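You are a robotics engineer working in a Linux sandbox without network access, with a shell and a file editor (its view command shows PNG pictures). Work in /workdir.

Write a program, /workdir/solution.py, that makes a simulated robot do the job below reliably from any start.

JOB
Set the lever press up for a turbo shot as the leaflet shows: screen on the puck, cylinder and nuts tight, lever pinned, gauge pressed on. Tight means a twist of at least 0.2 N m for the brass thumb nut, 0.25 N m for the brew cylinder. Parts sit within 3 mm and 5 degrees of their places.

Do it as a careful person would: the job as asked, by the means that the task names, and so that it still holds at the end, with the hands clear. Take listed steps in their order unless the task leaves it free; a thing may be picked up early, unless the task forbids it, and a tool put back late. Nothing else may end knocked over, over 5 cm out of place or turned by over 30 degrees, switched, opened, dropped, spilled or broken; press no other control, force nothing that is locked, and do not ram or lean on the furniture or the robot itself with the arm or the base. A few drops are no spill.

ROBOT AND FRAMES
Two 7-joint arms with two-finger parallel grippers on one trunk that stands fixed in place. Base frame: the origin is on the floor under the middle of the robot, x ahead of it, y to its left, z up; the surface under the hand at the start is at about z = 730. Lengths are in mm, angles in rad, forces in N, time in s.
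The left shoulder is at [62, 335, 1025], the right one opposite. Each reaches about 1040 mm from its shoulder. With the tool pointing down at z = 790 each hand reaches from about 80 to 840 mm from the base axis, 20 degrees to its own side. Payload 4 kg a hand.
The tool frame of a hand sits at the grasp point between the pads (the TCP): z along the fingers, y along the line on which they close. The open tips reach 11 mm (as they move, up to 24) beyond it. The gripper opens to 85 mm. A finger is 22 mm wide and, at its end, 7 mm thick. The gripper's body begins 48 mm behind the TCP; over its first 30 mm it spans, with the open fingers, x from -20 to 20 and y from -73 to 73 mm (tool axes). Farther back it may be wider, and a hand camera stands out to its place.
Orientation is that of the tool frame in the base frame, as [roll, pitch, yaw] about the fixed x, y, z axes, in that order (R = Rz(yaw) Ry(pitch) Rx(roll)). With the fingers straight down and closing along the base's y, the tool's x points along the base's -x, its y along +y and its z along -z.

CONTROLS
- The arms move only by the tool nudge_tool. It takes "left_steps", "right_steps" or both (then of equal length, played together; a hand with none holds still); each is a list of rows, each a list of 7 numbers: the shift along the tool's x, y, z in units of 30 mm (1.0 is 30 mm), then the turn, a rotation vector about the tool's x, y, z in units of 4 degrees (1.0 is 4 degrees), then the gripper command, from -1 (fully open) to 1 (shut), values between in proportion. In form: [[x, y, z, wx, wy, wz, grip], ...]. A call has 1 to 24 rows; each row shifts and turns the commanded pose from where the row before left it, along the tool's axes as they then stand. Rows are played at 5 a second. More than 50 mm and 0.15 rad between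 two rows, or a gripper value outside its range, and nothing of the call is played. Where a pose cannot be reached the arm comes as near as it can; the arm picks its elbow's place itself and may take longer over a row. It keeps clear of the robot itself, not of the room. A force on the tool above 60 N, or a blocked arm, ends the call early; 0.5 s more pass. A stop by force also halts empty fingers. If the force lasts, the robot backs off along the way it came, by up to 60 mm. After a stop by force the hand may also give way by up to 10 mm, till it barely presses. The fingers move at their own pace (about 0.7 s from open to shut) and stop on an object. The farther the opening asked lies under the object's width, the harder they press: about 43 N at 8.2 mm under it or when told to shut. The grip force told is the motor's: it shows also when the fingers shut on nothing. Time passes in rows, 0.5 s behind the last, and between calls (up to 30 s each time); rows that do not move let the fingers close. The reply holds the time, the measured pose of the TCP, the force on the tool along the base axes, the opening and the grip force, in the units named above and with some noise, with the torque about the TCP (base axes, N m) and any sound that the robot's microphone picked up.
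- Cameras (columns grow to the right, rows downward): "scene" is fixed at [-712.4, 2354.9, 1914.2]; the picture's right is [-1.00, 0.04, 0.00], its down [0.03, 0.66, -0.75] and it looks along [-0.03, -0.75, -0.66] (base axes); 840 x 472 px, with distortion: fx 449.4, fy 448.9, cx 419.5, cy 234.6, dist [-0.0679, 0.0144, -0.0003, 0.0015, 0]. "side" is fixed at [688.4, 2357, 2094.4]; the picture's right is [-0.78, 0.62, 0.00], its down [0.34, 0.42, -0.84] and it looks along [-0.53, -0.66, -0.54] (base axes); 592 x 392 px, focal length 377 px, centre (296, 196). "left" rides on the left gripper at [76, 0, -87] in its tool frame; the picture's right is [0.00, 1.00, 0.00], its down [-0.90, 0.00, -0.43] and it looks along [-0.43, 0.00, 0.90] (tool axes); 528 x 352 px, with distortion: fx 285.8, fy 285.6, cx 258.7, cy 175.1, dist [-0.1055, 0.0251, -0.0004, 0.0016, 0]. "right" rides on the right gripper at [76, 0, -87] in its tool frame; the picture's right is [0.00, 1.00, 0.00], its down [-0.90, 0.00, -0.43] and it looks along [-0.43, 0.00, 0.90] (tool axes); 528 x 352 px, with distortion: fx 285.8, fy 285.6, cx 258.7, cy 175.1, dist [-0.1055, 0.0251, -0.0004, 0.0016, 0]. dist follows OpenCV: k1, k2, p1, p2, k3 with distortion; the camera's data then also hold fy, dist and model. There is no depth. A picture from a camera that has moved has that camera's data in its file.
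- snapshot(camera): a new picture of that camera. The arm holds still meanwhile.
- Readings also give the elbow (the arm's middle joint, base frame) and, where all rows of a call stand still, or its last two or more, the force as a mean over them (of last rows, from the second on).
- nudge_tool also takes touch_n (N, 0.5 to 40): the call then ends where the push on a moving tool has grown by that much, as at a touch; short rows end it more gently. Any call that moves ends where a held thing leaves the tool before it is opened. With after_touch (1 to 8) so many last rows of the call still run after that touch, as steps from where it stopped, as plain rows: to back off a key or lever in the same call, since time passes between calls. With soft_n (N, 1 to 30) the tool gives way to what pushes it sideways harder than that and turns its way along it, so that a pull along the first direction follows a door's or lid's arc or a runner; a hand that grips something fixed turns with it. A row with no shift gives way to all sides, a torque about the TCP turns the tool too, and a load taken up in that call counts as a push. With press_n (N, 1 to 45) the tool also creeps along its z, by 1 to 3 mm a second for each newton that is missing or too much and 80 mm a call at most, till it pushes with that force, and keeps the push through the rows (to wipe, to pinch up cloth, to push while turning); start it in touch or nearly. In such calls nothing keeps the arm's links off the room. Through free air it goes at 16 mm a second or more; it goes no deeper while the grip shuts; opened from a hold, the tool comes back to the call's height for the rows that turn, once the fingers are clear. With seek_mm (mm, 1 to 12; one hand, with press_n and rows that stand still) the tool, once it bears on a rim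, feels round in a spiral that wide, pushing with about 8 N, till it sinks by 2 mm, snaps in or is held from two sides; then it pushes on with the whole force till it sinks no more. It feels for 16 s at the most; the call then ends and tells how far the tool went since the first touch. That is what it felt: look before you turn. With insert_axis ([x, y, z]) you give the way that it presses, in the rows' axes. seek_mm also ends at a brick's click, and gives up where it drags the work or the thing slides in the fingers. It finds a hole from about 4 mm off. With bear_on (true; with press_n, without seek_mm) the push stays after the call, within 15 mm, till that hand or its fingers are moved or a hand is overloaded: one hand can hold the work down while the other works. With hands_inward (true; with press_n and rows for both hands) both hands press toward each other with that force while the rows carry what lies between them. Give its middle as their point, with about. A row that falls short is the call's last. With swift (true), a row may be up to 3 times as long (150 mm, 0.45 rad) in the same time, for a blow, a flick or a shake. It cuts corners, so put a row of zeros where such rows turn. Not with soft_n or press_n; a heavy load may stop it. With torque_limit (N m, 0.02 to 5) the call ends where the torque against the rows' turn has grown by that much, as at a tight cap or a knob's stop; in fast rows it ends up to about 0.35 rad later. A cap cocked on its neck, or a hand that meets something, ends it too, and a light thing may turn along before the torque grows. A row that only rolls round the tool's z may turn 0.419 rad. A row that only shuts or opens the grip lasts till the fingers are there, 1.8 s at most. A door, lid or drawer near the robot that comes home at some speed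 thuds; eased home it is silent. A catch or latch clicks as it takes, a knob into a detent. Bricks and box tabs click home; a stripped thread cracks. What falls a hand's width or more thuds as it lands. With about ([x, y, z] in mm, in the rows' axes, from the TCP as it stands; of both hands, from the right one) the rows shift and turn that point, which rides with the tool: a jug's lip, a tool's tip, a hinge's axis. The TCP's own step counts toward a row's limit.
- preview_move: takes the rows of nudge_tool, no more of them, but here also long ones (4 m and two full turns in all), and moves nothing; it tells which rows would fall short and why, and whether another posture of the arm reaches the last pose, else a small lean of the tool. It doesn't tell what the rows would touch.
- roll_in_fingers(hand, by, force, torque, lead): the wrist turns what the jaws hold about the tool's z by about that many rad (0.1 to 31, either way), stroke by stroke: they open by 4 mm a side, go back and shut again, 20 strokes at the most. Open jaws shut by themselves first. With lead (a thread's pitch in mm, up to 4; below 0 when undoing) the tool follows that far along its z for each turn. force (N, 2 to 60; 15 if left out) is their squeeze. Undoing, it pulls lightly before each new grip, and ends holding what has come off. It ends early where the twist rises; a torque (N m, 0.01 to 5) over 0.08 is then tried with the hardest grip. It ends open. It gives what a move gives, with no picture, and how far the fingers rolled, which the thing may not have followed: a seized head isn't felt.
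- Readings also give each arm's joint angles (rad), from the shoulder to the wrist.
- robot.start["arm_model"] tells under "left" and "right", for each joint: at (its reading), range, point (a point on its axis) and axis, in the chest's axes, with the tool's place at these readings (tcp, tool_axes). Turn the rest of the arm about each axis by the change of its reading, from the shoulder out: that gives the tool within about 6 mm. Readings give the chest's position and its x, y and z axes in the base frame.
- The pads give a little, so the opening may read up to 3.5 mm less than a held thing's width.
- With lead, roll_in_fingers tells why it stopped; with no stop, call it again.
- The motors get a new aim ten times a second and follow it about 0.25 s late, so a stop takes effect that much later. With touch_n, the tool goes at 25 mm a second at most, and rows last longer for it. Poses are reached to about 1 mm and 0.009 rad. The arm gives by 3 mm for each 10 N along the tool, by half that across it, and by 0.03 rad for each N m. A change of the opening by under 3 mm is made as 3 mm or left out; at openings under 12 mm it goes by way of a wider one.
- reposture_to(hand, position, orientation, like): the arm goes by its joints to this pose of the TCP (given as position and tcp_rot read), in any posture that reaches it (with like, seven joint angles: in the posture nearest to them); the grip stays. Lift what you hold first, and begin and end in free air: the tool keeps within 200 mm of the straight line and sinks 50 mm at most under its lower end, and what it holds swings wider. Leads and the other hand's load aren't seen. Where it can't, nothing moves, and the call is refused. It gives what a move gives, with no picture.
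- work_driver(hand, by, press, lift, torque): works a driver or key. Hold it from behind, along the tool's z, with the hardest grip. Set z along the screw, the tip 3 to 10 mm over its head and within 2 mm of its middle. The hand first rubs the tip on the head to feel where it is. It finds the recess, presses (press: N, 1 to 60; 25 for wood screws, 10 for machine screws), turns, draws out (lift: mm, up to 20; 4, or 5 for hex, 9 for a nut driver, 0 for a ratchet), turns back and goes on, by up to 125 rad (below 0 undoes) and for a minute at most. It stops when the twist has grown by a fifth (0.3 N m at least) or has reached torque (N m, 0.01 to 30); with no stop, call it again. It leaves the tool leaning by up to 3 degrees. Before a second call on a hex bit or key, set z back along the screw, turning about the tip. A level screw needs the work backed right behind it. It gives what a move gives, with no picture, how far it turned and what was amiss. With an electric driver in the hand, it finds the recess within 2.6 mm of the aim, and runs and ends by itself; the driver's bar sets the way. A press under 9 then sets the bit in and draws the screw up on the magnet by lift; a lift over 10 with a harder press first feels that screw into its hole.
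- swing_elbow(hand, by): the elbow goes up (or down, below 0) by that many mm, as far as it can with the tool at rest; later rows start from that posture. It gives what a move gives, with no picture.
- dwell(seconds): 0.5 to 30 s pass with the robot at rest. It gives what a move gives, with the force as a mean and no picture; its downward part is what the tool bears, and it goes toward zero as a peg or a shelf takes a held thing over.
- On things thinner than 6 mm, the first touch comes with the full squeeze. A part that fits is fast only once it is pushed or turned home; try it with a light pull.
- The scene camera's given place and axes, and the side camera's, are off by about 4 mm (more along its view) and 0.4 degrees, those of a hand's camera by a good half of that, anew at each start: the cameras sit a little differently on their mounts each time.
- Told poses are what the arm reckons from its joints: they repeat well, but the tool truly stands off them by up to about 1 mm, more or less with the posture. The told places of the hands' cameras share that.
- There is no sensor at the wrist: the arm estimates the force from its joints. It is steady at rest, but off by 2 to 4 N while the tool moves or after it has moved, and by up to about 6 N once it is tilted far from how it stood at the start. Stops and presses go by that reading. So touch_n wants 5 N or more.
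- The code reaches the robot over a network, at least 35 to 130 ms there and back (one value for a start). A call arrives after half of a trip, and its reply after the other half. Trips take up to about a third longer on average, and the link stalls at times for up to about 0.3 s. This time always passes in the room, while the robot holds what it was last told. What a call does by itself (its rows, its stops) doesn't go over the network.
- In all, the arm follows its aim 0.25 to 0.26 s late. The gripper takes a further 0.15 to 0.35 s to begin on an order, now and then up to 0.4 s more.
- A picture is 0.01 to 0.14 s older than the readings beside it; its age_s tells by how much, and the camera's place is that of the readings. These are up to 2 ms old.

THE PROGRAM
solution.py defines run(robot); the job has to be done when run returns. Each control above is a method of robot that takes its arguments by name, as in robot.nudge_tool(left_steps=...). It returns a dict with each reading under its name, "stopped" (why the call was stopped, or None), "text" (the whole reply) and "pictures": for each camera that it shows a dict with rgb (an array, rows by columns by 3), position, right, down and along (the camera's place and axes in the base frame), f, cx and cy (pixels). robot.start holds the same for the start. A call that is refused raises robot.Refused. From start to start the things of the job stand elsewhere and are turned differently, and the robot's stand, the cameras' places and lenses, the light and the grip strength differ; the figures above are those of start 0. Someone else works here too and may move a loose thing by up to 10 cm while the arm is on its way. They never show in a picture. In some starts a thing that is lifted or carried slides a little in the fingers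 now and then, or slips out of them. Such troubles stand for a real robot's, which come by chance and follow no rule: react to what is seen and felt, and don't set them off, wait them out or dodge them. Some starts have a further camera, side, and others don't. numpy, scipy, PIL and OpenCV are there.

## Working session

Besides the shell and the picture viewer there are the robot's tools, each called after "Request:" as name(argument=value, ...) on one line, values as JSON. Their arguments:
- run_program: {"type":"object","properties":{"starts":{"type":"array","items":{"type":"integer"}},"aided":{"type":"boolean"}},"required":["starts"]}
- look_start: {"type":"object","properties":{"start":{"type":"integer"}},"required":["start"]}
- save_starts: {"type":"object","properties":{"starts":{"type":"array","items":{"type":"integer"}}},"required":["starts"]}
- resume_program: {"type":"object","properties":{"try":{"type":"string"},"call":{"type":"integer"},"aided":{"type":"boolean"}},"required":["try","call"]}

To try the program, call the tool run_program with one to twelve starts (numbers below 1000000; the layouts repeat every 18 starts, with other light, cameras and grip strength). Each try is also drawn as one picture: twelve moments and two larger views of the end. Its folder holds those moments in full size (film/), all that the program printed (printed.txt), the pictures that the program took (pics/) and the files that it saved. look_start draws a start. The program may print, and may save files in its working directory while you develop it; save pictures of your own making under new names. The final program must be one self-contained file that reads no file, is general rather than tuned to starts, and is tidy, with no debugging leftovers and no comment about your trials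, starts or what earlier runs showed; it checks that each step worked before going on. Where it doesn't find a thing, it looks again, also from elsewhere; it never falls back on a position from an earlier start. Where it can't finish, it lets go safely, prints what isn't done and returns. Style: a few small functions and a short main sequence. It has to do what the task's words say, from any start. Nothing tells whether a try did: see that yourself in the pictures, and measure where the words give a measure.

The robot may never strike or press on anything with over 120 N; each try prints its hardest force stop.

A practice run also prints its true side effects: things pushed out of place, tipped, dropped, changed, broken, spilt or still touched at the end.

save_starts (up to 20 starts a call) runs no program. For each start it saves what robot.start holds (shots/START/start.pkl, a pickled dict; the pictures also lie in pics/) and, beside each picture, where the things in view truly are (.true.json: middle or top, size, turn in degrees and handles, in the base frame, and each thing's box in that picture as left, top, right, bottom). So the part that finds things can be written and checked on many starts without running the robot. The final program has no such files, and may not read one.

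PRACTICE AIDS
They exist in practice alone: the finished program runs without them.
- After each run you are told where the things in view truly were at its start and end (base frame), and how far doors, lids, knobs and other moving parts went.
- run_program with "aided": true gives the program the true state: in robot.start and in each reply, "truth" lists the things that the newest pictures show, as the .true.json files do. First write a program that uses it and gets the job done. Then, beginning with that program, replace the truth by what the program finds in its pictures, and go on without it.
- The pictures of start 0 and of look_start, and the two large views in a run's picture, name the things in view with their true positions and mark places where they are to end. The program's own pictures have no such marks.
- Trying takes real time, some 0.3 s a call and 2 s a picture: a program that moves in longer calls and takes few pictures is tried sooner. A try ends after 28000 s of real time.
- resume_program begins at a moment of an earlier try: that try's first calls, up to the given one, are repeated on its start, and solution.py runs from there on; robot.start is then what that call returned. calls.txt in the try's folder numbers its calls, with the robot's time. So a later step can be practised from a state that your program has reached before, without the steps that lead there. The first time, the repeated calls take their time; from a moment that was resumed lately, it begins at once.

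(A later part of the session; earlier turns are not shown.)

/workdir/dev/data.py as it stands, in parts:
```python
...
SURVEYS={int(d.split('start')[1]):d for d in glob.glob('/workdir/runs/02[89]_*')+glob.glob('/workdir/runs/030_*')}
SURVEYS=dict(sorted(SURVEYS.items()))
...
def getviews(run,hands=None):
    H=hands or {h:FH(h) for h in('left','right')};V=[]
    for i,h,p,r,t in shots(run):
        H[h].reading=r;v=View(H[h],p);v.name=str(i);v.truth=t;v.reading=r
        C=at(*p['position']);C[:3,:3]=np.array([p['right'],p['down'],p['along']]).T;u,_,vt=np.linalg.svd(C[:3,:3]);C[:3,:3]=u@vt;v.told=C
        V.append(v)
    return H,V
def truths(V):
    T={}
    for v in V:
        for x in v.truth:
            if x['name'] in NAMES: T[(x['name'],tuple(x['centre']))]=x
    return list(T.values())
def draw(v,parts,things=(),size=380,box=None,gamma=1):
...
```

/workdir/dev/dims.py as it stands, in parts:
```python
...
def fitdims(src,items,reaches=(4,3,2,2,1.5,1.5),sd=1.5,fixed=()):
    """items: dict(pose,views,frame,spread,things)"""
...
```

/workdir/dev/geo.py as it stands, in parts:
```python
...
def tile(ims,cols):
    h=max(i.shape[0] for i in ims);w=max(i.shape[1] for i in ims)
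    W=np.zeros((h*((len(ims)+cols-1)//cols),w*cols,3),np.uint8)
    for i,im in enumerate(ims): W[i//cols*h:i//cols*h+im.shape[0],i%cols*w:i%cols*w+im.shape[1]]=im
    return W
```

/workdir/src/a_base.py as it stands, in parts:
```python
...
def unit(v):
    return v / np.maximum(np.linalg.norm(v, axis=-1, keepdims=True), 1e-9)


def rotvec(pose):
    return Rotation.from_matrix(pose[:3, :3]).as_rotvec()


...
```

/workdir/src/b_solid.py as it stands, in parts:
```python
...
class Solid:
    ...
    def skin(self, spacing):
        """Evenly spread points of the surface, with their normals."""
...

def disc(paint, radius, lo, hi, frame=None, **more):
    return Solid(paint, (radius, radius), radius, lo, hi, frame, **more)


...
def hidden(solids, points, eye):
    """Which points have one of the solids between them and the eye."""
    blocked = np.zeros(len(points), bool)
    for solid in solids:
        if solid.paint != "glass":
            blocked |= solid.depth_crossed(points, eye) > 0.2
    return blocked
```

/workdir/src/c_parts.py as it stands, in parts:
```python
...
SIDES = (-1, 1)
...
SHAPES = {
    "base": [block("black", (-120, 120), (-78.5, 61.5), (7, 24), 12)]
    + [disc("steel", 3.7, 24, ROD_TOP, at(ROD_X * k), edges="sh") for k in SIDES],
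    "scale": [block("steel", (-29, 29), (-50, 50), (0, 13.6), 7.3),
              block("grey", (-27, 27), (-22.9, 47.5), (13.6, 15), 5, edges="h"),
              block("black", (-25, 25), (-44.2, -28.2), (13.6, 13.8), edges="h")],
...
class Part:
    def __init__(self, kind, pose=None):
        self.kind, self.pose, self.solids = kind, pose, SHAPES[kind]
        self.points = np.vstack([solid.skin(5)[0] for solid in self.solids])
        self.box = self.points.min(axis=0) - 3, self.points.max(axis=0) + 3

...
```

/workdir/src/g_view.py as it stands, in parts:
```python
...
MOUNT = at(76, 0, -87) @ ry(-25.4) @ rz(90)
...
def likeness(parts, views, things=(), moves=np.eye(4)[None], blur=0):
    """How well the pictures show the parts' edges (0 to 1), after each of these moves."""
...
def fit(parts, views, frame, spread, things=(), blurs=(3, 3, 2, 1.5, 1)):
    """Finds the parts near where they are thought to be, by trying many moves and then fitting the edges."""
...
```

```bash
cd /workdir; cat src/g_view.py; cat dev/data.py dev/dims.py dev/load.py; cat /tmp/t.py
```

```text
# ---------------------------------------------------------------- pictures

MOUNT = at(76, 0, -87) @ ry(-25.4) @ rz(90)
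OPPONENT = np.array([[0.58, 0.58, 0.58], [1, -1, 0], [0.55, 0.55, -1.1]], np.float32)


def sample(image, pixels):
    """The image's values at these places; zero outside of it."""
    flat = pixels.reshape(-1, pixels.shape[-2], 2).astype(np.float32)
    return cv2.remap(image, flat, None, cv2.INTER_LINEAR).reshape(*pixels.shape[:-1], *image.shape[2:])


class View:
    """A picture of a hand's camera, and how that hand stood."""

    def __init__(self, hand, picture):
        self.hand, self.picture = hand, picture
        self.tool, self.gripper = hand.pose, fingers(float(hand["opening"]))
        self.rgb = cv2.GaussianBlur(picture["rgb"].astype(np.float32), (0, 0), 0.6)
        self.image = self.rgb @ OPPONENT.T
        self.size = np.array(self.rgb.shape[1::-1])

    @property
    def camera(self):
        return self.tool @ self.hand.mount

    def project(self, points):
        lens = self.picture
        k1, k2, p1, p2, k3 = map(float, lens["dist"])
        seen = apply(inv(self.camera).astype(points.dtype), points)
        depth = np.maximum(seen[..., 2], 1)
        x, y = (seen[..., 0] / depth).clip(-2, 2), (seen[..., 1] / depth).clip(-2, 2)
        r = x * x + y * y
        gain = 1 + r * (k1 + r * (k2 + r * k3))
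        return np.stack([lens["f"] * (x * gain + 2 * p1 * x * y + p2 * (r + 2 * x * x)) + lens["cx"],
                         lens["fy"] * (y * gain + p1 * (r + 2 * y * y) + 2 * p2 * x * y) + lens["cy"]], axis=-1)

    def shows(self, points, things):
        """Which points lie in the picture and are not hidden by the gripper or these things."""
        pixels, eye = self.project(points), self.camera[:3, 3]
        seen = ((pixels > 4) & (pixels < self.size - 5)).all(axis=1)
        for solids, pose in [(self.gripper, self.tool)] + [(thing.solids, thing.pose) for thing in things]:
            if seen.any():
                seen[seen] = ~hidden(solids, apply(inv(pose), points[seen]), apply(inv(pose), eye))
        return seen

    def outline(self, parts, things):
        """The parts' visible edge points, and the edges' unit normals in the picture."""
        points, tangents = [], []
        for part in parts:
            eye = apply(inv(part.pose), self.camera[:3, 3])
            for solid in part.solids:
                on, along = solid.outline(eye)
                points.append(apply(part.pose, on))
                tangents.append(along @ part.pose[:3, :3].T)
        points, tangents = np.vstack(points), np.vstack(tangents)
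        seen = self.shows(points, things)
        points, tangents = points[seen], tangents[seen]
        along = unit(self.project(points + 0.2 * tangents) - self.project(points))
        return points, along[:, ::-1] * [-1, 1]

    @functools.cache
    def edge_map(self, blur):
        """Each pixel's edge normal with its angle doubled, about 1 long on a clear edge."""
        if blur:
            return cv2.GaussianBlur(self.edge_map(0), (0, 0), blur) * float(np.hypot(1, blur / 1.2))
        gx, gy = (cv2.Sobel(self.image, -1, *order) / 8 for order in ((1, 0), (0, 1)))
        xx, yy, xy = (gx * gx).sum(axis=2), (gy * gy).sum(axis=2), (gx * gy).sum(axis=2)
        strongest = cv2.dilate(xx + yy, np.ones((3, 3))) + (1.5 + 0.008 * self.image[..., 0]) ** 2
        return np.dstack([xx - yy, 2 * xy]) / strongest[..., None]

    def edges_near(self, pixels, normals, reach):
        """How far along each normal the picture has an edge, and how sure that is."""
        steps = np.arange(-reach - 1, reach + 1.1, 0.5)
        across = pixels[:, None] + normals[:, None] * steps[:, None]
        along = normals[:, None, ::-1] * [1, -1]
        profile = sum(sample(self.image, (across + k * along).clip(0, self.size - 1)) for k in (-1, 0, 1)) / 3
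        slope = np.linalg.norm(profile[:, 2:] - profile[:, :-2], axis=2)
        before, here, after, steps = slope[:, :-2], slope[:, 1:-1], slope[:, 2:], steps[2:-2]
        merit = ((here > before) & (here >= after)) * np.minimum(here, 25) * np.exp(-(steps / reach) ** 2 * 1.4)
        best = np.arange(len(merit)), merit.argmax(axis=1)
        bend = np.minimum(before[best] - 2 * here[best] + after[best], -1e-6)
        offset = steps[best[1]] + (0.25 * (before[best] - after[best]) / bend).clip(-0.5, 0.5)
        return offset, (merit[best] > 0) * ((here[best] - 3) / 10).clip(0, 1)


# ---------------------------------------------------------------- fitting the shapes to pictures

def motions(frame, steps):
    """Rigid motions from rows of shifts (mm) and turns (degrees) along a frame's axes."""
    moves = np.tile(np.eye(4), (len(steps), 1, 1))
    moves[:, :3, :3] = Rotation.from_rotvec(steps[:, 3:], degrees=True).as_matrix()
    moves[:, :3, 3] = steps[:, :3]
    return frame @ moves @ inv(frame)


def moved(moves, points):
    return points @ moves[:, :3, :3].transpose(0, 2, 1) + moves[:, None, :3, 3]


def fit_edges(parts, views, frame, spread, things=(), step=np.zeros(6), reaches=(3, 2, 2)):
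    """Moves the parts as one onto the nearest edges; spread is how free they are along the frame's axes."""
    starts, spread = [inv(motions(frame, step[None])[0]) @ part.pose for part in parts], np.array(spread, float)
    for reach in reaches:
        trials = motions(frame, step + 0.01 * np.eye(6)) @ inv(motions(frame, step[None]))
        slopes, offsets, weights = [np.zeros((0, 6))], [[]], [[]]
        for view in views:
            points, normals = view.outline(parts, [*parts, *things])
            if len(points):
                pixels = view.project(points)
                offset, weight = view.edges_near(pixels, normals, reach)
                slopes.append(((view.project(moved(trials, points)) - pixels) * normals).sum(axis=2).T / 0.01)
                offsets.append(offset)
                weights.append(weight)
        slope, offset, weight = map(np.concatenate, (slopes, offsets, weights))
        change = np.zeros(6)
        for _ in range(6):
            trusted = slope.T * weight / (1 + ((offset - slope @ change) / (0.25 * reach)) ** 2) / 2
            change = np.linalg.solve(trusted @ slope + np.diag(spread**-2), trusted @ offset - step / spread**2)
        step = step + change
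        for part, start in zip(parts, starts):
            part.pose = motions(frame, step[None])[0] @ start
    return step


def doubled(normals):
    return np.c_[normals[:, 0] ** 2 - normals[:, 1] ** 2, 2 * normals[:, 0] * normals[:, 1]].astype(np.float32)


def likeness(parts, views, things=(), moves=np.eye(4)[None], blur=0):
    """How well the pictures show the parts' edges (0 to 1), after each of these moves."""
    total, count, moves = np.zeros(len(moves)), 10, moves.astype(np.float32)
    for view in views:
        points, normals = view.outline(parts, [*parts, *things])
        if len(points):
            found = sample(view.edge_map(blur), view.project(moved(moves, points.astype(np.float32))))
            total += (found * doubled(normals)).sum(axis=(1, 2))
            count += len(points)
    return total / count


def fit(parts, views, frame, spread, things=(), blurs=(3, 3, 2, 1.5, 1)):
    """Finds the parts near where they are thought to be, by trying many moves and then fitting the edges."""
    random, spread = np.random.default_rng(0), np.array(spread, float)
    starts, best, scatter = [part.pose for part in parts], np.zeros(6), np.diag(spread**2)
    for blur in blurs:
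        steps = np.vstack([best, random.multivariate_normal(best, scatter, 250)])
        moves = motions(frame, steps)
        merit = likeness(parts, views, things, moves @ inv(moves[0]), blur)
        order = np.argsort(0.004 * ((steps / spread) ** 2).sum(axis=1) - merit)
        best, near = steps[order[0]], steps[order[:20]] - steps[order[0]]
        scatter = 0.7 * near.T @ near / len(near)
        for part, start in zip(parts, starts):
            part.pose = moves[order[0]] @ start
    return fit_edges(parts, views, frame, spread, things, best)
import sys; sys.path.insert(0,'/workdir/dev')
from load import *
import json
SURVEYS={int(d.split('start')[1]):d for d in glob.glob('/workdir/runs/02[89]_*')+glob.glob('/workdir/runs/030_*')}
SURVEYS=dict(sorted(SURVEYS.items()))
def toolpose(r,h):
    T=at(*r[h+'_position']); T[:3,:3]=Rotation.from_euler('xyz',r[h+'_tcp_rot']).as_matrix(); return T
def shots(run):
    """(index, side, picture, last reading, truth)"""
    out=[]
    for i,(n,k,r) in enumerate(readlog(run)):
        if n=='snapshot':
            if k['camera'] in('left','right'): out.append((i,k['camera'],r['pictures'][k['camera']],last,r.get('truth')))
        elif 'left_position' in r: last=r
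    return out
def tile(ims,cols):
    h=max(i.shape[0] for i in ims);w=max(i.shape[1] for i in ims)
    W=np.zeros((h*((len(ims)+cols-1)//cols),w*cols,3),np.uint8)
    for i,im in enumerate(ims): W[i//cols*h:i//cols*h+im.shape[0],i%cols*w:i%cols*w+im.shape[1]]=im
    return W
from aid import NAMES,CENTRE,truth_pose
class FH:
    """stand-in hand for stored pictures"""
    def __init__(s,side): s.side=side; s.mount=MOUNT.copy(); s.load=None
    def __getitem__(s,n): return np.array(s.reading[s.side+'_'+n])
    @property
    def pose(s): return toolpose(s.reading,s.side)
def getviews(run,hands=None):
    H=hands or {h:FH(h) for h in('left','right')};V=[]
    for i,h,p,r,t in shots(run):
        H[h].reading=r;v=View(H[h],p);v.name=str(i);v.truth=t;v.reading=r
        C=at(*p['position']);C[:3,:3]=np.array([p['right'],p['down'],p['along']]).T;u,_,vt=np.linalg.svd(C[:3,:3]);C[:3,:3]=u@vt;v.told=C
        V.append(v)
    return H,V
def truths(V):
    T={}
    for v in V:
        for x in v.truth:
            if x['name'] in NAMES: T[(x['name'],tuple(x['centre']))]=x
    return list(T.values())
def draw(v,parts,things=(),size=380,box=None,gamma=1):
    pts,n=v.outline(parts,[*parts,*things]) if parts else (np.zeros((0,3)),0)
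    if not len(pts) and box is None: return np.zeros((size,size,3),np.uint8)
    uv=v.project(pts)
    lo,hi=(uv.min(0)-8,uv.max(0)+8) if box is None else (np.array(box[:2]),np.array(box[2:]))
    sc=size/(hi-lo).max();c=(lo+hi)/2;wh=(size,size) if box is None else tuple(((hi-lo)*sc).astype(int))
    A=np.array([[sc,0,wh[0]/2-sc*c[0]],[0,sc,wh[1]/2-sc*c[1]]])
    im=cv2.warpAffine((255*(v.picture['rgb'][:,:,::-1]/255.)**gamma).astype(np.uint8),A,wh,flags=cv2.INTER_CUBIC)
    for p in uv: cv2.circle(im,tuple(int(a*16) for a in A@[*p,1]),12,(0,255,0),-1,cv2.LINE_AA,4)
    cv2.putText(im,v.name,(3,14),0,.5,(0,255,255),1)
    return im
"""joint fit of the decimal literals of a shape expression and the poses of its instances"""
from data import *
import re
def template(src):
    names=list(dict.fromkeys(re.findall(r'(?<![\w.])\d+\.\d+',src)))
    code=compile('('+re.sub(r'(?<![\w.])\d+\.\d+',lambda m:'_q[%d]'%names.index(m[0]),src)+')','t','eval')
    return names,lambda q:eval(code,{**globals(),'_q':q})
def raw(sol,T,v):
    eye=apply(inv(T),v.camera[:3,3]);o=[x.outline(eye) for x in sol]
    return apply(T,np.vstack([a for a,b in o])),np.vstack([b for a,b in o])@T[:3,:3].T
def fitdims(src,items,reaches=(4,3,2,2,1.5,1.5),sd=1.5,fixed=()):
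    """items: dict(pose,views,frame,spread,things)"""
    names,make=template(src);q0=np.array(names,float);q=q0.copy();n=len(q)
    sds=np.array([1e-3 if a in fixed else sd for a in names])
    for it in items: it['x']=it.get('x0',np.zeros(6));it['T0']=it['pose']
    class Pt: pass
    for reach in reaches:
        sol=make(q);sols=[make(q+1e-3*np.eye(n)[i]) for i in range(n)];blocks=[]
        for it in items:
            T=motions(it['frame'],it['x'][None])[0]@it['T0'];tr=motions(it['frame'],it['x']+.01*np.eye(6))@inv(motions(it['frame'],it['x'][None]));J=[];r=[];w=[]
            me=Pt();me.solids=sol;me.pose=T
            for v in it['views']:
                P,t=raw(sol,T,v);m=v.shows(P,[me,*it.get('things',())])
                if m.sum()<5: continue
                uv=v.project(P[m]);a=unit(v.project(P[m]+.2*t[m])-uv);nn=a[:,::-1]*[-1,1];o,ww=v.edges_near(uv,nn,reach)
                cols=[]
                for s in sols:
                    P2=raw(s,T,v)[0];cols.append(((v.project(P2[m])-uv)*nn).sum(1)/1e-3 if len(P2)==len(P) else 0*o)
                Jd=np.array(cols).T;Jd[np.abs(Jd)>30]=0
                J.append(np.c_[Jd,((v.project(moved(tr,P[m]))-uv)*nn).sum(2).T/.01]);r.append(o);w.append(ww)
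            blocks.append((np.vstack(J),np.concatenate(r),np.concatenate(w)) if J else (np.zeros((0,n+6)),np.zeros(0),np.zeros(0)))
        N=n+6*len(items);d=np.zeros(N)
        for _ in range(6):
            H=np.zeros((N,N));g=np.zeros(N);H[range(n),range(n)]=sds**-2;g[:n]=-(q-q0)/sds**2;res=[]
            for k,(it,(J,r,w)) in enumerate(zip(items,blocks)):
                ix=np.r_[0:n,n+6*k:n+6*k+6];e=r-J@d[ix];W=w/(1+(e/(.25*reach))**2)/2;sp=np.array(it['spread'],float)
                H[np.ix_(ix,ix)]+=J.T@(J*W[:,None]);g[ix]+=J.T@(W*r);H[ix[n:],ix[n:]]+=sp**-2;g[ix[n:]]-=it['x']/sp**2;res.append(e[w>.5])
            d=np.linalg.solve(H,g)
        q+=d[:n]
        for k,it in enumerate(items): it['x']=it['x']+d[n+6*k:n+6*k+6];it['pose']=motions(it['frame'],it['x'][None])[0]@it['T0']
    s=np.sqrt(np.diag(np.linalg.inv(H)))
    print('med %.3f'%np.median(np.abs(np.concatenate(res))),' '.join('%s->%.2f(%.1f)'%x for x in zip(names,q,s) if x[0] not in fixed))
    return make(q)
import sys,glob,os,pickle,time
sys.path.insert(0,'/workdir/dev')
for _f in sorted(glob.glob('/workdir/src/*.py')): exec(compile(open(_f).read(),_f,'exec'))
from lib0 import Rec, readlog
import sys; sys.path.insert(0,'/workdir/dev')
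from dims import *
src='''[Solid("hand", (10.9, 17.8), 1.5, 0, 2, rz(90 - 90 * k) @ at(0, 42.5, -7.0) @ rx(0.5) @ ALONG_Y, edges="l") for k in SIDES]
+ [Solid("hand", (2.4, 17.7), 0, 10, 11.0, at(0, 47.0 * k, -7.01) @ rx(0.5 * k) @ ALONG_X @ rz(90), edges="h") for k in SIDES]'''
SHAPES['pads']=eval('('+src+')')
items=[];SP=[1.2,1.2,2.6,.13,.13,.13]
for s,d in SURVEYS.items():
    H,V=getviews(d)
    for h in H:
        vs=[v for v in V if v.hand.side==h]
        for v in vs: v.tool=np.eye(4);v.gripper=[]
        p=Part('pads',np.eye(4));x=fit([p],vs,MOUNT,SP)
        items.append(dict(pose=np.eye(4),x0=x,views=vs,frame=MOUNT,spread=SP,s=(s,h),l=likeness([p],vs)[0]))
print(np.array([it['l'] for it in items]))
sol=fitdims(src,items,reaches=(3,3,2,2,2,2),fixed=('42.5','1.5'))
X=np.array([it['x'] for it in items]);print(X.std(0),X.mean(0));print(X[:,:3].T.round(1))
SHAPES['pads']=sol;ims=[]
for it in items[0],items[-1]:
    p=Part('pads',it['pose']);ims.append(draw(it['views'][1],[p],size=1300,box=(70,200,450,340),gamma=.6))
cv2.imwrite('v/a.png',tile(ims,1))
```

```bash
cd /workdir; cat dev/aid.py dev/lib0.py dev/dry.py dev/mont.py; cat solution.py; ls runs | tr '\n' ' '; ls shots | tr '\n' ' '
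```

```text
from load import *
NAMES={'press base':'base','slim scale':'scale','shot glass':'glass','walnut pillar':'pillar','red press bridge':'bridge','press portafilter':'portafilter','tamped basket':'basket','small puck screen':'screen','press piston':'piston','press lever':'lever','hinge pin':'pin','brass thumb nut':'nut','brew cylinder':'cylinder','pressure gauge':'gauge','press parts board':'board'}
CENTRE={'base':(0,-8.5,81.5),'scale':(0,0,7.5),'glass':(0,0,31),'pillar':(0,0,55),'bridge':(0,0,56.6),'portafilter':(0,-54,22),'basket':(0,0,11.75),'screen':(0,0,1),'piston':(0,0,43),'lever':(98,0,0),'pin':(0,0,0),'nut':(0,0,7),'cylinder':(0,0,28),'gauge':(0,0,11),'board':(0,0,6)}
def truth_pose(x):
    k=NAMES[x['name']]; return k,at(*x['centre'])@rz(x['yaw'])@at(*-np.array(CENTRE[k],float))
CAM=at(76,0,-87); CAM[:3,:3]=np.array([[0,1,0],[-.902,0,-.4317],[-.4317,0,.902]]).T
u,_,vt=np.linalg.svd(CAM[:3,:3]);CAM[:3,:3]=u@vt
def lookat(tgt,az,el,dist,roll=0):
    C=at(*tgt)@rz(az)@ry(90+el)@rz(90+roll)@at(z=-dist)
    return C@inv(CAM)
def say(h,tag=''):
    r=h.reading
    print('%s|%s t=%.0f p=%s F=%s T=%s w=%.1f g=%.0f stop=%s'%(tag,h.side[0],r['t'],h['position'],h['force'].round(1),h['ft_torque'],h['opening'],h['grip_force'],r['stopped']),extra(r))
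def extra(r):
    keys=('t:','left_','right_','chest','truth')
    return ' / '.join(l for l in r['text'].split('\n') if l.strip() and not l.startswith(keys))[:400]
import json
def setup(robot,start=35):
    c=Cell(robot);P={}
    T={}
    for f in glob.glob(f'/workdir/shots/{start}/pics/*.true.json'):
        for x in json.load(open(f))['things']: T[(x['name'],tuple(x['centre']))]=x
    for x in sorted(T.values(),key=lambda x:-x['centre'][1]):
        k,pose=truth_pose(x)
        if k=='board': pose[2,3]=740
        p=Part(k,pose);c.parts.append(p);P[k if k not in P else k+'2']=p
    return c,P
def G(x,y,z,w,yaw,lean=0): return at(x,y,z)@rz(yaw)@ry(lean)@DOWN@at(z=-tip(w))
def pick(c,h,p,g,w,up=40,margin=16,squeeze=None):
    T=p.pose@g
    h.grip(min(85,w+margin)); c.travel(h,T@at(z=-up)); h.slide(T,12); h.grip(0 if squeeze is None else w-squeeze); say(h,'grip '+p.kind)
    h.load,h.hold=p,inv(g); h.slide(raised(T,up+10),15); say(h,'lifted')
def release(c,h,w,up=40,margin=12):
    p=h.load;p.pose=h.pose@h.hold;h.load=None
    h.grip(min(85,w+margin));say(h,'open');h.slide(h.aim@at(z=-up),15)
def snap(h,*names):
    r=h.robot.snapshot(camera=h.side)
    for x in r.get('truth',[]):
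        if NAMES.get(x['name']) in names: print('   truth',x['name'],x['centre'],x['yaw'],x['tilt'],x['foot_top_z'])
def extra(r):
    keys=('t:','left_','right_','chest','truth','left joints','right joints')
    return ' / '.join(l for l in r['text'].split('\n') if l.strip() and not l.startswith(keys))[:500]
def resumed(robot,start=35):
    r=Rec(robot)
    if 'arm_model' not in r.start:
        r.start=dict(r.start); r.start['arm_model']=pickle.load(open(f'/workdir/shots/{start}/start.pkl','rb'))['arm_model']
    return r
def say(h,tag=''):
    r=h.reading;s=r['stopped']
    print('%s|%s t=%.0f p=%s yaw=%.0f F=%s T=%s w=%.1f g=%.0f %s'%(tag,h.side[0],r['t'],h['position'].round(1),heading(h.pose),h['force'].round(1),h['ft_torque'],h['opening'],h['grip_force'],'STOP '+s[8:90] if s else ''),extra(r).replace(s or '@@','')[:300])
def built(robot,upto):
    robot=resumed(robot); c,P=setup(robot); B=P['base'].pose=at(421.1,-92.5,740)@rz(-91)
    for k,T in list(dict(scale=at(0,-11,24),glass=at(0,0,39),pillar=at(-100,0,24),pillar2=at(100,0,24),bridge=at(0,0,134),nut=at(100,0,145),nut2=at(-100,0,145),
         portafilter=at(0,0,125),basket=at(0,0,147),screen=at(0,0,165),cylinder=at(0,0,160),piston=at(0,0,170),lever=at(-54,0,240),pin=at(-54,0,240),gauge=at(0,0,250)).items()):
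        P[k].pose=B@T
        if k==upto: break
    for h in c.hands: h.width=0 if h['grip_force']>10 else float(h['opening'])
    return robot,c,P,B,*c.hands
def snap(h,*names,near=None):
    r=h.robot.snapshot(camera=h.side)
    for x in r.get('truth',[]):
        if NAMES.get(x['name']) in names and (NAMES[x['name']] not in('nut','pillar') or np.linalg.norm(np.array(x['centre'][:2])-h['position'][:2])<40): print('   truth',x['name'],x['centre'],x['yaw'],x['tilt'],x['foot_top_z'])
def put(c,h,T,w,up=25,out=40,deep=4,kind=(),margin=12):
    c.travel(h,raised(T,up)); snap(h); h.slide(raised(T,min(up,8)),10); h.slide(raised(T,-deep),2,touch_n=6); say(h,'down dz=%.1f'%(h.pose[2,3]-T[2,3])); k=h.load.kind; release(c,h,w,out,margin); snap(h,k,*kind)
def strokes(h,T,half,w,n,lead,limit,zmin):
    z=0
    for i in range(n):
        M=T@at(z=min(z,zmin))
        a=h.aim;back=line(a,M@rz(-half),99) ; 
        cur=np.degrees(rotvec(inv(M)@a)[2]); k=int(abs(-half-cur)/23)+1
        back=[M@rz(cur+(-half-cur)*(j+1)/k) for j in range(k)]
        h.follow([a]+back+back[-1:],[w+8]*(k+1)+[0])
        k=int(2*half/15)
        st=h.follow([T@at(z=min(z+lead*2*half/360*(j+1)/k,zmin)+(1.5 if i<2 else 0))@rz(-half+2*half*(j+1)/k) for j in range(k)],torque_limit=limit);say(h,'turn%d'%i)
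        z+=lead*(np.degrees(rotvec(inv(M)@h.pose)[2])+half)/360
        if st and z>2: return True
def sync(h):
    r=h.robot.snapshot(camera=h.side);p=h.load;E=h.pose@h.hold
    xs=[x for x in r['truth'] if NAMES.get(x['name'])==p.kind]
    e=apply(E,np.array(CENTRE[p.kind],float));x=min(xs,key=lambda x:np.linalg.norm(x['centre']-e))
    d=x['centre']-e;print('   sync',p.kind,d,x['tilt'],x['yaw'])
    if np.linalg.norm(d)>25: raise Trouble('dropped')
    if np.linalg.norm(d)>2: h.hold=inv(h.pose)@at(*d)@E
def put(c,h,T,w,up=25,out=40,deep=4,kind=(),margin=12):
    c.travel(h,raised(T,up)); H=h.hold; sync(h); T=T@H@inv(h.hold); h.slide(raised(T,min(up,8)),10); h.slide(raised(T,-deep),2,touch_n=6); say(h,'down dz=%.1f'%(h.pose[2,3]-T[2,3])); k=h.load.kind; release(c,h,w,out,margin); snap(h,k,*kind)
def refresh(h,p):
    r=h.robot.snapshot(camera='scene');e=apply(p.pose,np.array(CENTRE[p.kind],float))
    xs=[x for x in r['truth'] if NAMES.get(x['name'])==p.kind]
    if not xs: return False
    x=min(xs,key=lambda x:np.linalg.norm(x['centre']-e))
    if np.linalg.norm(x['centre']-e)>2.5: print('   MOVED',p.kind,x['centre']-e); p.pose=at(*(x['centre']-e))@p.pose; return True
def pick(c,h,p,g,w,up=40,margin=16,squeeze=None):
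  for _ in range(3):
    h.grip(min(85,w+margin))
    for _ in range(3):
        T=p.pose@g; c.travel(h,T@at(z=-up))
        if not refresh(h,p): break
    h.slide(T,12); h.grip(0 if squeeze is None else w-squeeze); say(h,'grip '+p.kind)
    h.load,h.hold=p,inv(g); h.slide(raised(T,up+10),15); say(h,'lifted')
    if h['opening']>5: return
    h.load=None
def rolled(h,T): return np.degrees(rotvec(inv(T)@h.aim)[2])
def strokes(h,T,half,w,n,lead,limit,zmin):
    z=0
    for i in range(n):
        M=T@at(z=min(z,zmin)); cur=rolled(h,M); k=int(abs(-half-cur)/23.5)+1
        a=h.aim;ps=[a@at(z=-.05*j) for j in (1,2,3)]+[a@rz((-half-cur)*(j+1)/k) for j in range(k)]+[M@rz(-half)@at(z=-.05*j) for j in (2,1,0)]
        h.follow(ps,[w+8]*(k+3)+[0]*3)
        k=int(2*half/23.5)+1;a=h.aim@at(z=1 if i<2 else .05)
        st=h.follow([a]+[a@rz(2*half*(j+1)/k) for j in range(k)],torque_limit=limit);say(h,'turn%d %.1f'%(i,z));print([ (x['centre'],x['yaw']) for x in h.reading.get('truth',[]) if x['name'] in('brass thumb nut','brew cylinder','press base') and x['centre'][2]>800])
        z+=lead*(rolled(h,M)+half)/360
        if st and z>zmin-2: return True
def tr(h,*names): print('   ',[(NAMES[x['name']],x['centre'],x['yaw'],x['tilt'],x['foot_top_z']) for x in h.reading.get('truth',[]) if NAMES.get(x['name']) in names])
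def fetch(c,p,places,hands=None,styles=None,up=40):
    t=time.time();pl=choose(c,p,places,hands,styles);h=pl.hand;g=pl.grasp
    print('plan',p.kind,h.side,'%.2f'%pl.cost,'%.1fs'%(time.time()-t),heading(inv(places[0])@pl.placed@g.pose@DOWN))
    p.pose=pl.taken
    pick(c,h,p,g.pose,g.width,up,g.opening-g.width)
    return h,pl.placed@g.pose
import numpy as np, cv2, pickle, os, sys
from scipy.spatial.transform import Rotation as Rot
def rpy(r): return Rot.from_euler('xyz',r).as_matrix()
DOWN=np.array([[-1.,0,0],[0,1,0],[0,0,-1]])
def Rz(d): return Rot.from_euler('z',d,degrees=True).as_matrix()
def Ry(d): return Rot.from_euler('y',d,degrees=True).as_matrix()
def Rx(d): return Rot.from_euler('x',d,degrees=True).as_matrix()
class B:
    def __init__(s,robot):
        s.r=robot; s.last=robot.start; s.g={'left':-1,'right':-1}; s.n=0
    def pose(s,h): return np.array(s.last[h+'_position'],float), rpy(s.last[h+'_tcp_rot'])
    def rows(s,h,p,R,step=40,ang=0.14):
        p0,R0=s.pose(h)
        rv=Rot.from_matrix(R0.T@R).as_rotvec()
        n=max(1,int(np.ceil(max(np.linalg.norm(p-p0)/step,np.linalg.norm(rv)/ang))))
        out=[];Rc=R0
        for i in range(n):
            out.append([*(Rc.T@(p-p0)/n/30),*(rv/n/np.radians(4)),s.g[h]])
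            Rc=Rc@Rot.from_rotvec(rv/n).as_matrix()
        return [[float(v) for v in r] for r in out]
    def go(s,h,p,R,step=40,**k):
        rows=s.rows(h,np.array(p,float),R,step)
        for i in range(0,len(rows),24):
            s.last=s.r.nudge_tool(**{h+'_steps':rows[i:i+24]},**k)
            if s.last['stopped']: print('stopped',s.last['stopped']);break
        return s.last
    def snap(s,h,name):
        s.shot=s.r.snapshot(camera=h)
        pic=s.shot['pictures'][h]
        return pic
    def lookR(s,target,dirv,dist,up):
        # camera looks along dirv at target, with image-down along -up
        a=np.array(dirv,float);a/=np.linalg.norm(a)
        d=-np.array(up,float);d-=a*(d@a);d/=np.linalg.norm(d)
        r=np.cross(d,a)
        C=np.array([[0,1,0],[-.902,0,-.4317],[-.4317,0,.902]]).T
        R=np.array([r,d,a]).T@C.T
        u,_,vt=np.linalg.svd(R);R=u@vt
        return np.array(target)-a*dist-R@np.array([76,0,-87.]),R
class Rec:
    """records every call of the robot to log.pkl"""
    def __init__(s,robot):
        s._r=robot; s.start=robot.start; s.Refused=robot.Refused; s.f=open('log.pkl','wb'); pickle.dump(('start',{},robot.start),s.f)
    def __getattr__(s,n):
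        def f(**k):
            r=getattr(s._r,n)(**k); pickle.dump((n,k,r),s.f); s.f.flush(); return r
        return f
def readlog(d):
    f=open(d+'/log.pkl','rb');L=[]
    while True:
        try: L.append(pickle.load(f))
        except EOFError: return L
np.set_printoptions(precision=2,suppress=True,linewidth=200)
"""python3 dev/dry.py RUNDIR_or_start : plays solution.py on a perfect, empty robot to find planning errors"""
import sys,runpy,os; sys.path.insert(0,'/workdir/dev')
from load import *
import aid
class Dry:
    Refused=Exception
    def __init__(s,start): s.start=start; s.r=dict(start); s.r['truth']=[]; s.r['stopped']=None; s.r['text']=''
    def nudge_tool(s,**k):
        r=s.r=dict(s.r)
        for h in('left','right'):
            if h+'_steps' not in k: continue
            T=at(*r[h+'_position']);T[:3,:3]=Rotation.from_euler('xyz',r[h+'_tcp_rot']).as_matrix()
            for w in k[h+'_steps']:
                S=spun(np.radians(np.array(w[3:6])*4));S[:3,3]=np.array(w[:3])*30;T=T@S
            r[h+'_position']=T[:3,3].tolist();r[h+'_tcp_rot']=Rotation.from_matrix(T[:3,:3]).as_euler('xyz').tolist()
            r[h+'_opening']=max((1-w[6])*42.5,16);r['t']+=.5+.2*len(k[h+'_steps'])
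        return r
    def snapshot(s,**k): return s.r
    def dwell(s,**k): return s.r
if __name__=='__main__':
    L=readlog(sys.argv[1]);st=[r for n,k,r in L if n!='snapshot'][-1];st=dict(st);st['arm_model']=pickle.load(open('/workdir/shots/71/start.pkl','rb'))['arm_model']
    aid.sync=lambda h:None; aid.refresh=lambda h,p:None
    os.chdir('/tmp');runpy.run_path('/workdir/solution.py')['run'](Dry(st))
import sys,cv2,numpy as np
# mont.py out cols scale [rot] files
a=sys.argv[1:]
out,cols,sc=a[0],int(a[1]),float(a[2]);fs=a[3:]
rot=False
if fs[0]=='rot':rot=True;fs=fs[1:]
ims=[]
for f in fs:
    im=cv2.imread(f)
    if rot: im=im[::-1,::-1].copy()
    im=cv2.resize(im,None,fx=sc,fy=sc,interpolation=cv2.INTER_CUBIC if sc>=1 else cv2.INTER_AREA)
    cv2.putText(im,f.split('/')[-1][:-4],(3,14),0,0.5,(0,255,255),1)
    ims.append(im)
h=max(i.shape[0] for i in ims);w=max(i.shape[1] for i in ims)
W=np.zeros((h*((len(ims)+cols-1)//cols),w*cols,3),np.uint8)
for i,im in enumerate(ims): W[i//cols*h:i//cols*h+im.shape[0],i%cols*w:i%cols*w+im.shape[1]]=im
cv2.imwrite(out,W)
import sys; sys.path.insert(0,'/workdir/dev')
from aid import *
def run(robot):
    robot=Rec(robot); c=Cell(robot); L,R=c.hands
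    for h in (R,L): h.reposture(at(330,560*h.sign,1080)@rz(180)@DOWN)
    for h in (L,R):
        for x,y in ((270,375),(520,375),(520,125),(270,125)):
            C=at(x,y*h.sign,1110)@rz(-90)@rx(180)
            c.travel(h,C@inv(CAM)); robot.snapshot(camera=h.side)
        c.park(h)
002_start0 003_start0 004_start2 005_start2 006_start2 007_start2 009_start35 010_start35 011_start35 012_start35 013_start35 014_start71 015_start71 016_start71 017_start71 018_start71 019_start71 020_start71 021_start71 022_start71 023_start71 024_start71 025_start71 026_start71 027_start71 028_start0 028_start1 028_start2 028_start4 029_start10 029_start11 029_start12 029_start13 029_start14 029_start15 029_start3 029_start5 029_start6 029_start7 029_start8 029_start9 030_start16 030_start71 0 1 10 107 11 12 125 13 14 143 15 16 161 17 2 3 35 4 5 53 6 7 71 8 89 9 
```

View /workdir/v/a.png

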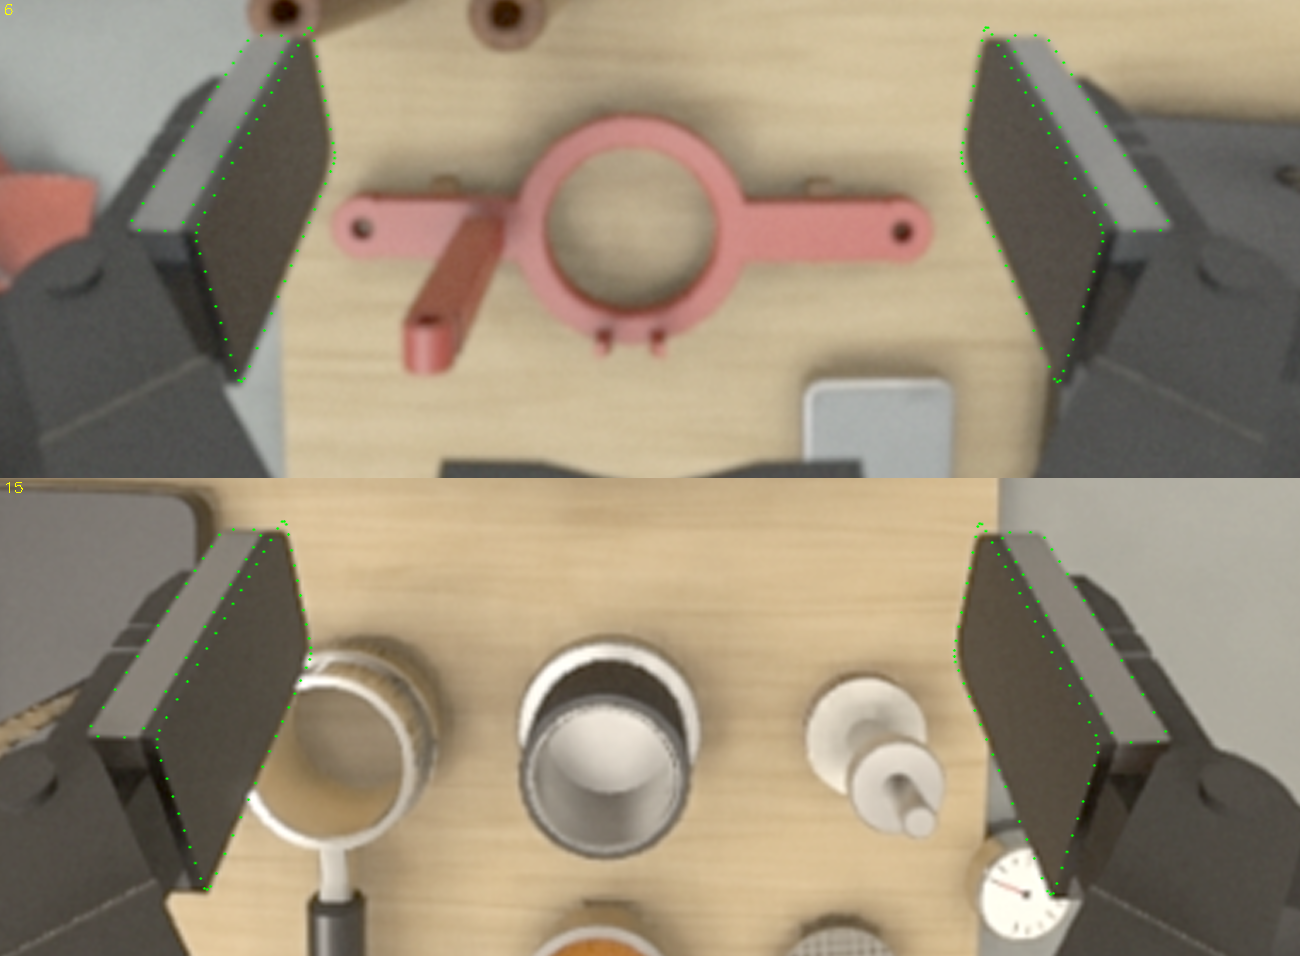

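```bash
cd /workdir; python3 - <<'E'
import re
s=open('src/b_solid.py').read()
s=s.replace('''def disc(paint''','''class Wire:
    """A line through these corners that shows as an edge, but hides nothing and is in nobody's way."""

    paint = None

    def __init__(self, *corners):
        points, tangents = [], []
        for a, b in itertools.pairwise(np.array(corners, float)):
            count = int(np.linalg.norm(b - a) / 2 + 0.7)
            points += [a + (b - a) * (i + 0.5) / count for i in range(count)]
            tangents += [unit(b - a)] * count
        self.edge = np.array(points), np.array(tangents)

    def outline(self, eye):
        return self.edge


def disc(paint''')
s=s.replace('if solid.paint != "glass":','if solid.paint not in (None, "glass"):')
open('src/b_solid.py','w').write(s)
s=open('src/c_parts.py').read()
s=s.replace('''        self.kind, self.pose, self.solids = kind, pose, SHAPES[kind]
        self.points = np.vstack([solid.skin(5)[0] for solid in self.solids])
''','''        self.kind, self.pose, self.shape = kind, pose, SHAPES[kind]
        self.solids = [solid for solid in self.shape if solid.paint]
        self.points = np.vstack([solid.skin(5)[0] for solid in self.solids] or [[0, 0, 0]])
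''')
open('src/c_parts.py','w').write(s)
s=open('src/g_view.py').read()
s=s.replace("for solid in part.solids:\n                on, along","for solid in part.shape:\n                on, along")
open('src/g_view.py','w').write(s)
E
cat > /tmp/t.py <<'E'
import sys; sys.path.insert(0,'/workdir/dev')
from dims import *
src='''[Wire((11.0, 42.5*k, 10.8), (-10.9, 42.5*k, 10.81), (-10.9, 42.51*k, -25.5)) for k in SIDES]
+ [Wire((11.0, 43.9*k, 10.8), (11.0, 43.91*k, -25.2), (11.0, 49.0*k, -25.2), (11.0, 49.01*k, 10.8), (11.0, 42.5*k, 10.8)) for k in SIDES]'''
SHAPES['pads']=eval('('+src+')')
items=[];SP=[1.2,1.2,2.6,.13,.13,.13]
for s,d in SURVEYS.items():
    H,V=getviews(d)
    for h in H:
        vs=[v for v in V if v.hand.side==h]
        for v in vs: v.tool=np.eye(4);v.gripper=[]
        p=Part('pads',np.eye(4));x=fit([p],vs,MOUNT,SP)
        items.append(dict(pose=np.eye(4),x0=x,views=vs,frame=MOUNT,spread=SP,s=(s,h),l=likeness([p],vs)[0],op=vs[0].reading[h+'_opening']))
print(np.array([it['l'] for it in items]));print([it['op'] for it in items])
sol=fitdims(src,items,reaches=(3,3,2,2,2,2),sd=3)
X=np.array([it['x'] for it in items]);print(X.std(0),X.mean(0));print(X[:,:3].T.round(1))
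SHAPES['pads']=sol;ims=[]
print(np.array([likeness([Part('pads',it['pose'])],it['views'])[0] for it in items]))
for it in items[9],items[13]:
    p=Part('pads',it['pose']);ims.append(draw(it['views'][1],[p],size=1100,box=(70,195,450,335),gamma=.6))
cv2.imwrite('v/a.png',tile(ims,1))
E
time python3 /tmp/t.py
```

```text
[0.69 0.64 0.65 0.69 0.63 0.67 0.64 0.59 0.66 0.63 0.65 0.65 0.65 0.62 0.64 0.67 0.67 0.66 0.64 0.65 0.65 0.63 0.66 0.65 0.65 0.64 0.63 0.68 0.68 0.67 0.66 0.66 0.66 0.62 0.65 0.64]
[85.0, 85.0, 85.2, 85.2, 85.1, 85.1, 85.2, 85.2, 85.1, 85.1, 85.1, 85.1, 85.1, 85.1, 85.2, 85.2, 85.3, 85.3, 85.1, 85.1, 85.2, 85.2, 85.1, 85.1, 85.1, 85.1, 85.2, 85.2, 85.2, 85.2, 85.2, 85.2, 85.1, 85.1, 85.3, 85.3]Traceback (most recent call last):
  File "/tmp/t.py", line 15, in <module>
    sol=fitdims(src,items,reaches=(3,3,2,2,2,2),sd=3)
  File "/workdir/dev/dims.py", line 34, in fitdims
    H=np.zeros((N,N));g=np.zeros(N);H[range(n),range(n)]=sds**-2;g[:n]=-(q-q0)/sds**2;res=[]
                                                         ~~~^^~~
ValueError: Integers to negative integer powers are not allowed.

real	0m6.229s
user	0m4.469s
sys	0m1.721s
```

```bash
cd /workdir; sed -i 's/sd=3)/sd=3.)/' /tmp/t.py; time python3 /tmp/t.py | tail -8
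```

```text
[0.69 0.64 0.65 0.69 0.63 0.67 0.64 0.59 0.66 0.63 0.65 0.65 0.65 0.62 0.64 0.67 0.67 0.66 0.64 0.65 0.65 0.63 0.66 0.65 0.65 0.64 0.63 0.68 0.68 0.67 0.66 0.66 0.66 0.62 0.65 0.64]
[85.0, 85.0, 85.2, 85.2, 85.1, 85.1, 85.2, 85.2, 85.1, 85.1, 85.1, 85.1, 85.1, 85.1, 85.2, 85.2, 85.3, 85.3, 85.1, 85.1, 85.2, 85.2, 85.1, 85.1, 85.1, 85.1, 85.2, 85.2, 85.2, 85.2, 85.2, 85.2, 85.1, 85.1, 85.3, 85.3]
med 0.106 11.0->11.94(0.9) 42.5->41.09(0.6) 10.8->8.15(1.3) 10.9->6.83(1.2) 10.81->8.17(1.3) 42.51->40.98(0.6) 25.5->25.50(3.0) 43.9->44.02(0.6) 43.91->44.00(0.6) 25.2->25.82(0.9) 49.0->49.14(0.7) 49.01->49.10(0.7)
[0.97 1.46 2.67 0.04 0.05 0.08] [-0.13 -0.01 -0.16 -0.   -0.02  0.01]
[[ 0.3  0.1 -0.3 -1.  -0.1 -0.1 -0.2 -0.7 -0.4  1.   1.   0.8 -0.1 -2.4  0.2  0.5 -0.4 -1.   0.5  1.7 -1.2  1.3 -0.3 -1.2  0.5  0.5  0.5 -0.9 -1.3 -0.9  1.2 -1.9  1.6 -0.5  0.3 -1.8]
 [-2.  -0.4  0.5 -0.  -0.2 -2.5  1.3 -0.1  0.1 -1.3 -1.5  0.8 -1.7 -1.3  1.2  1.  -0.7  2.6  2.1  0.5 -0.3  0.5 -0.   0.7 -1.9  0.9 -1.3  0.6  1.7  0.4 -2.2  1.8  4.1 -2.2 -1.  -0.3]
 [ 5.1  0.1  1.   3.9 -3.5  3.1 -3.6  3.7 -1.7 -4.8  0.5  1.5 -2.4 -2.9 -1.   3.  -3.9 -0.6  0.  -0.1 -3.6  0.4 -2.7  2.1  3.  -0.5 -1.8 -3.4  0.5  3.5  4.  -2.8 -1.  -2.8  0.5  1.5]]
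[0.77 0.76 0.76 0.78 0.75 0.76 0.74 0.7  0.77 0.74 0.76 0.74 0.75 0.73 0.75 0.76 0.78 0.77 0.77 0.75 0.77 0.73 0.78 0.76 0.76 0.74 0.75 0.78 0.77 0.74 0.76 0.76 0.77 0.73 0.74 0.76]
real	0m7.237s
user	0m5.692s
sys	0m1.704s
```

View /workdir/v/a.png

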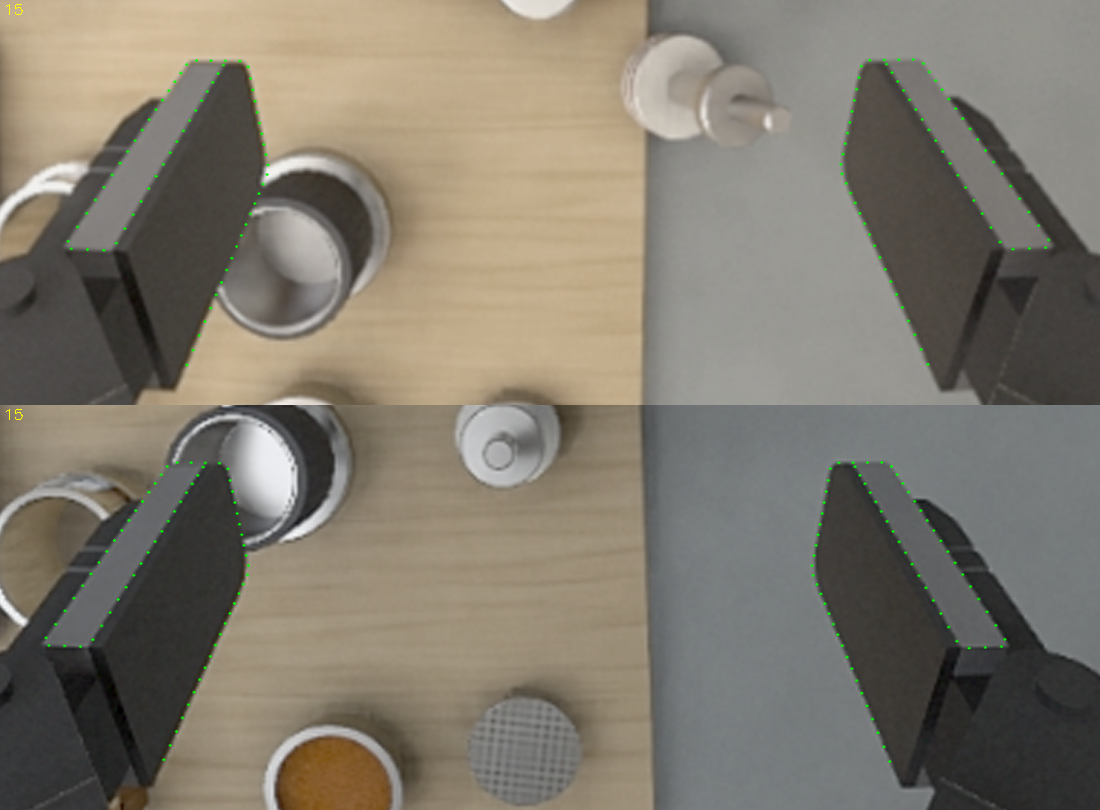

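```bash
cd /workdir; cat > /tmp/t.py <<'E'
import sys; sys.path.insert(0,'/workdir/dev')
from dims import *
src='''[Wire((11.0, 42.5*k, 10.6), (-9.9, 42.5*k, 10.81), (-9.9, 42.5*k, -24)) for k in SIDES]
+ [Wire((11.0, 44.4*k, 10.6), (11.0, 44.4*k, -25.0), (11.0, 49.7*k, -25.0), (11.0, 49.7*k, 10.6), (11.0, 42.5*k, 10.6)) for k in SIDES]'''
SHAPES['pads']=eval('('+src+')')
items=[];SP=[1.2,1.2,2.6,.13,.13,.13]
for s,d in SURVEYS.items():
    H,V=getviews(d)
    for h in H:
        vs=[v for v in V if v.hand.side==h]
        for v in vs: v.tool=np.eye(4);v.gripper=[]
        p=Part('pads',np.eye(4));x=fit([p],vs,MOUNT,SP)
        items.append(dict(pose=np.eye(4),x0=x,views=vs,frame=MOUNT,spread=SP,s=(s,h),l=likeness([p],vs)[0],op=vs[0].reading[h+'_opening']))
for fixed in (('11.0','42.5'),('11.0',)):
  for it in items: it['pose']=np.eye(4)
  sol=fitdims(src,items,reaches=(3,3,2,2,2,2),sd=3.,fixed=fixed)
  X=np.array([it['x'] for it in items]);print(X.std(0),X.mean(0))
E
time python3 /tmp/t.py | tail -8; python3 - <<'E'
import sys; sys.path.insert(0,'/workdir/dev')
from data import *
H,V=getviews(SURVEYS[3])
for v in V: d=inv(v.camera)@v.told; print(d[:3,3],np.degrees(rotvec(d)), v.picture['f'],v.picture['fy'],v.picture['cx'],v.picture['cy'],v.picture['dist'])
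print(truths(V)[0])
E
```

```text
med 0.104 10.6->10.28(0.3) 9.9->8.62(0.1) 10.81->10.42(0.3) 44.4->45.48(0.0) 25.0->24.85(0.3) 49.7->50.76(0.0)
[1.   1.51 2.76 0.04 0.05 0.08] [-0.13  0.6   1.31 -0.01 -0.02  0.01]
med 0.105 42.5->41.67(0.2) 10.6->9.47(0.4) 9.9->8.16(0.1) 10.81->9.47(0.4) 44.4->44.64(0.2) 25.0->24.98(0.3) 49.7->49.81(0.2)
[0.98 1.48 2.7  0.04 0.05 0.08] [-0.13 -0.04 -0.16  0.01 -0.02  0.01]
[0.3  0.9  1.19] [-0.03  0.04  0.07] 285.8 285.6 258.7 175.1 [-0.11  0.03 -0.    0.    0.  ]
[0.36 0.9  1.49] [-0.04 -0.03  0.02] 285.8 285.6 258.7 175.1 [-0.11  0.03 -0.    0.    0.  ]
[0.29 1.01 0.76] [-0.    0.05  0.03] 285.8 285.6 258.7 175.1 [-0.11  0.03 -0.    0.    0.  ]
[0.47 0.26 1.41] [-0.11 -0.01  0.07] 285.8 285.6 258.7 175.1 [-0.11  0.03 -0.    0.    0.  ]
[-0.12  0.61 -0.01] [-0.03 -0.06 -0.03] 285.8 285.6 258.7 175.1 [-0.11  0.03 -0.    0.    0.  ]
[-0.16  0.41  0.26] [-0.07  0.    0.09] 285.8 285.6 258.7 175.1 [-0.11  0.03 -0.    0.    0.  ]
[-0.46  0.5   0.16] [-0.1  -0.04  0.07] 285.8 285.6 258.7 175.1 [-0.11  0.03 -0.    0.    0.  ]
[-0.16  0.83  0.1 ] [ 0.01 -0.01  0.07] 285.8 285.6 258.7 175.1 [-0.11  0.03 -0.    0.    0.  ]
{'name': 'press base', 'centre': [462.0, -79.0, 822.0], 'size': [240.0, 140.0, 163.0], 'yaw': -91.0, 'tilt': 0, 'foot_top_z': [740.0, 903.0]}
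real	0m7.995s
user	0m6.833s
sys	0m1.468s
```

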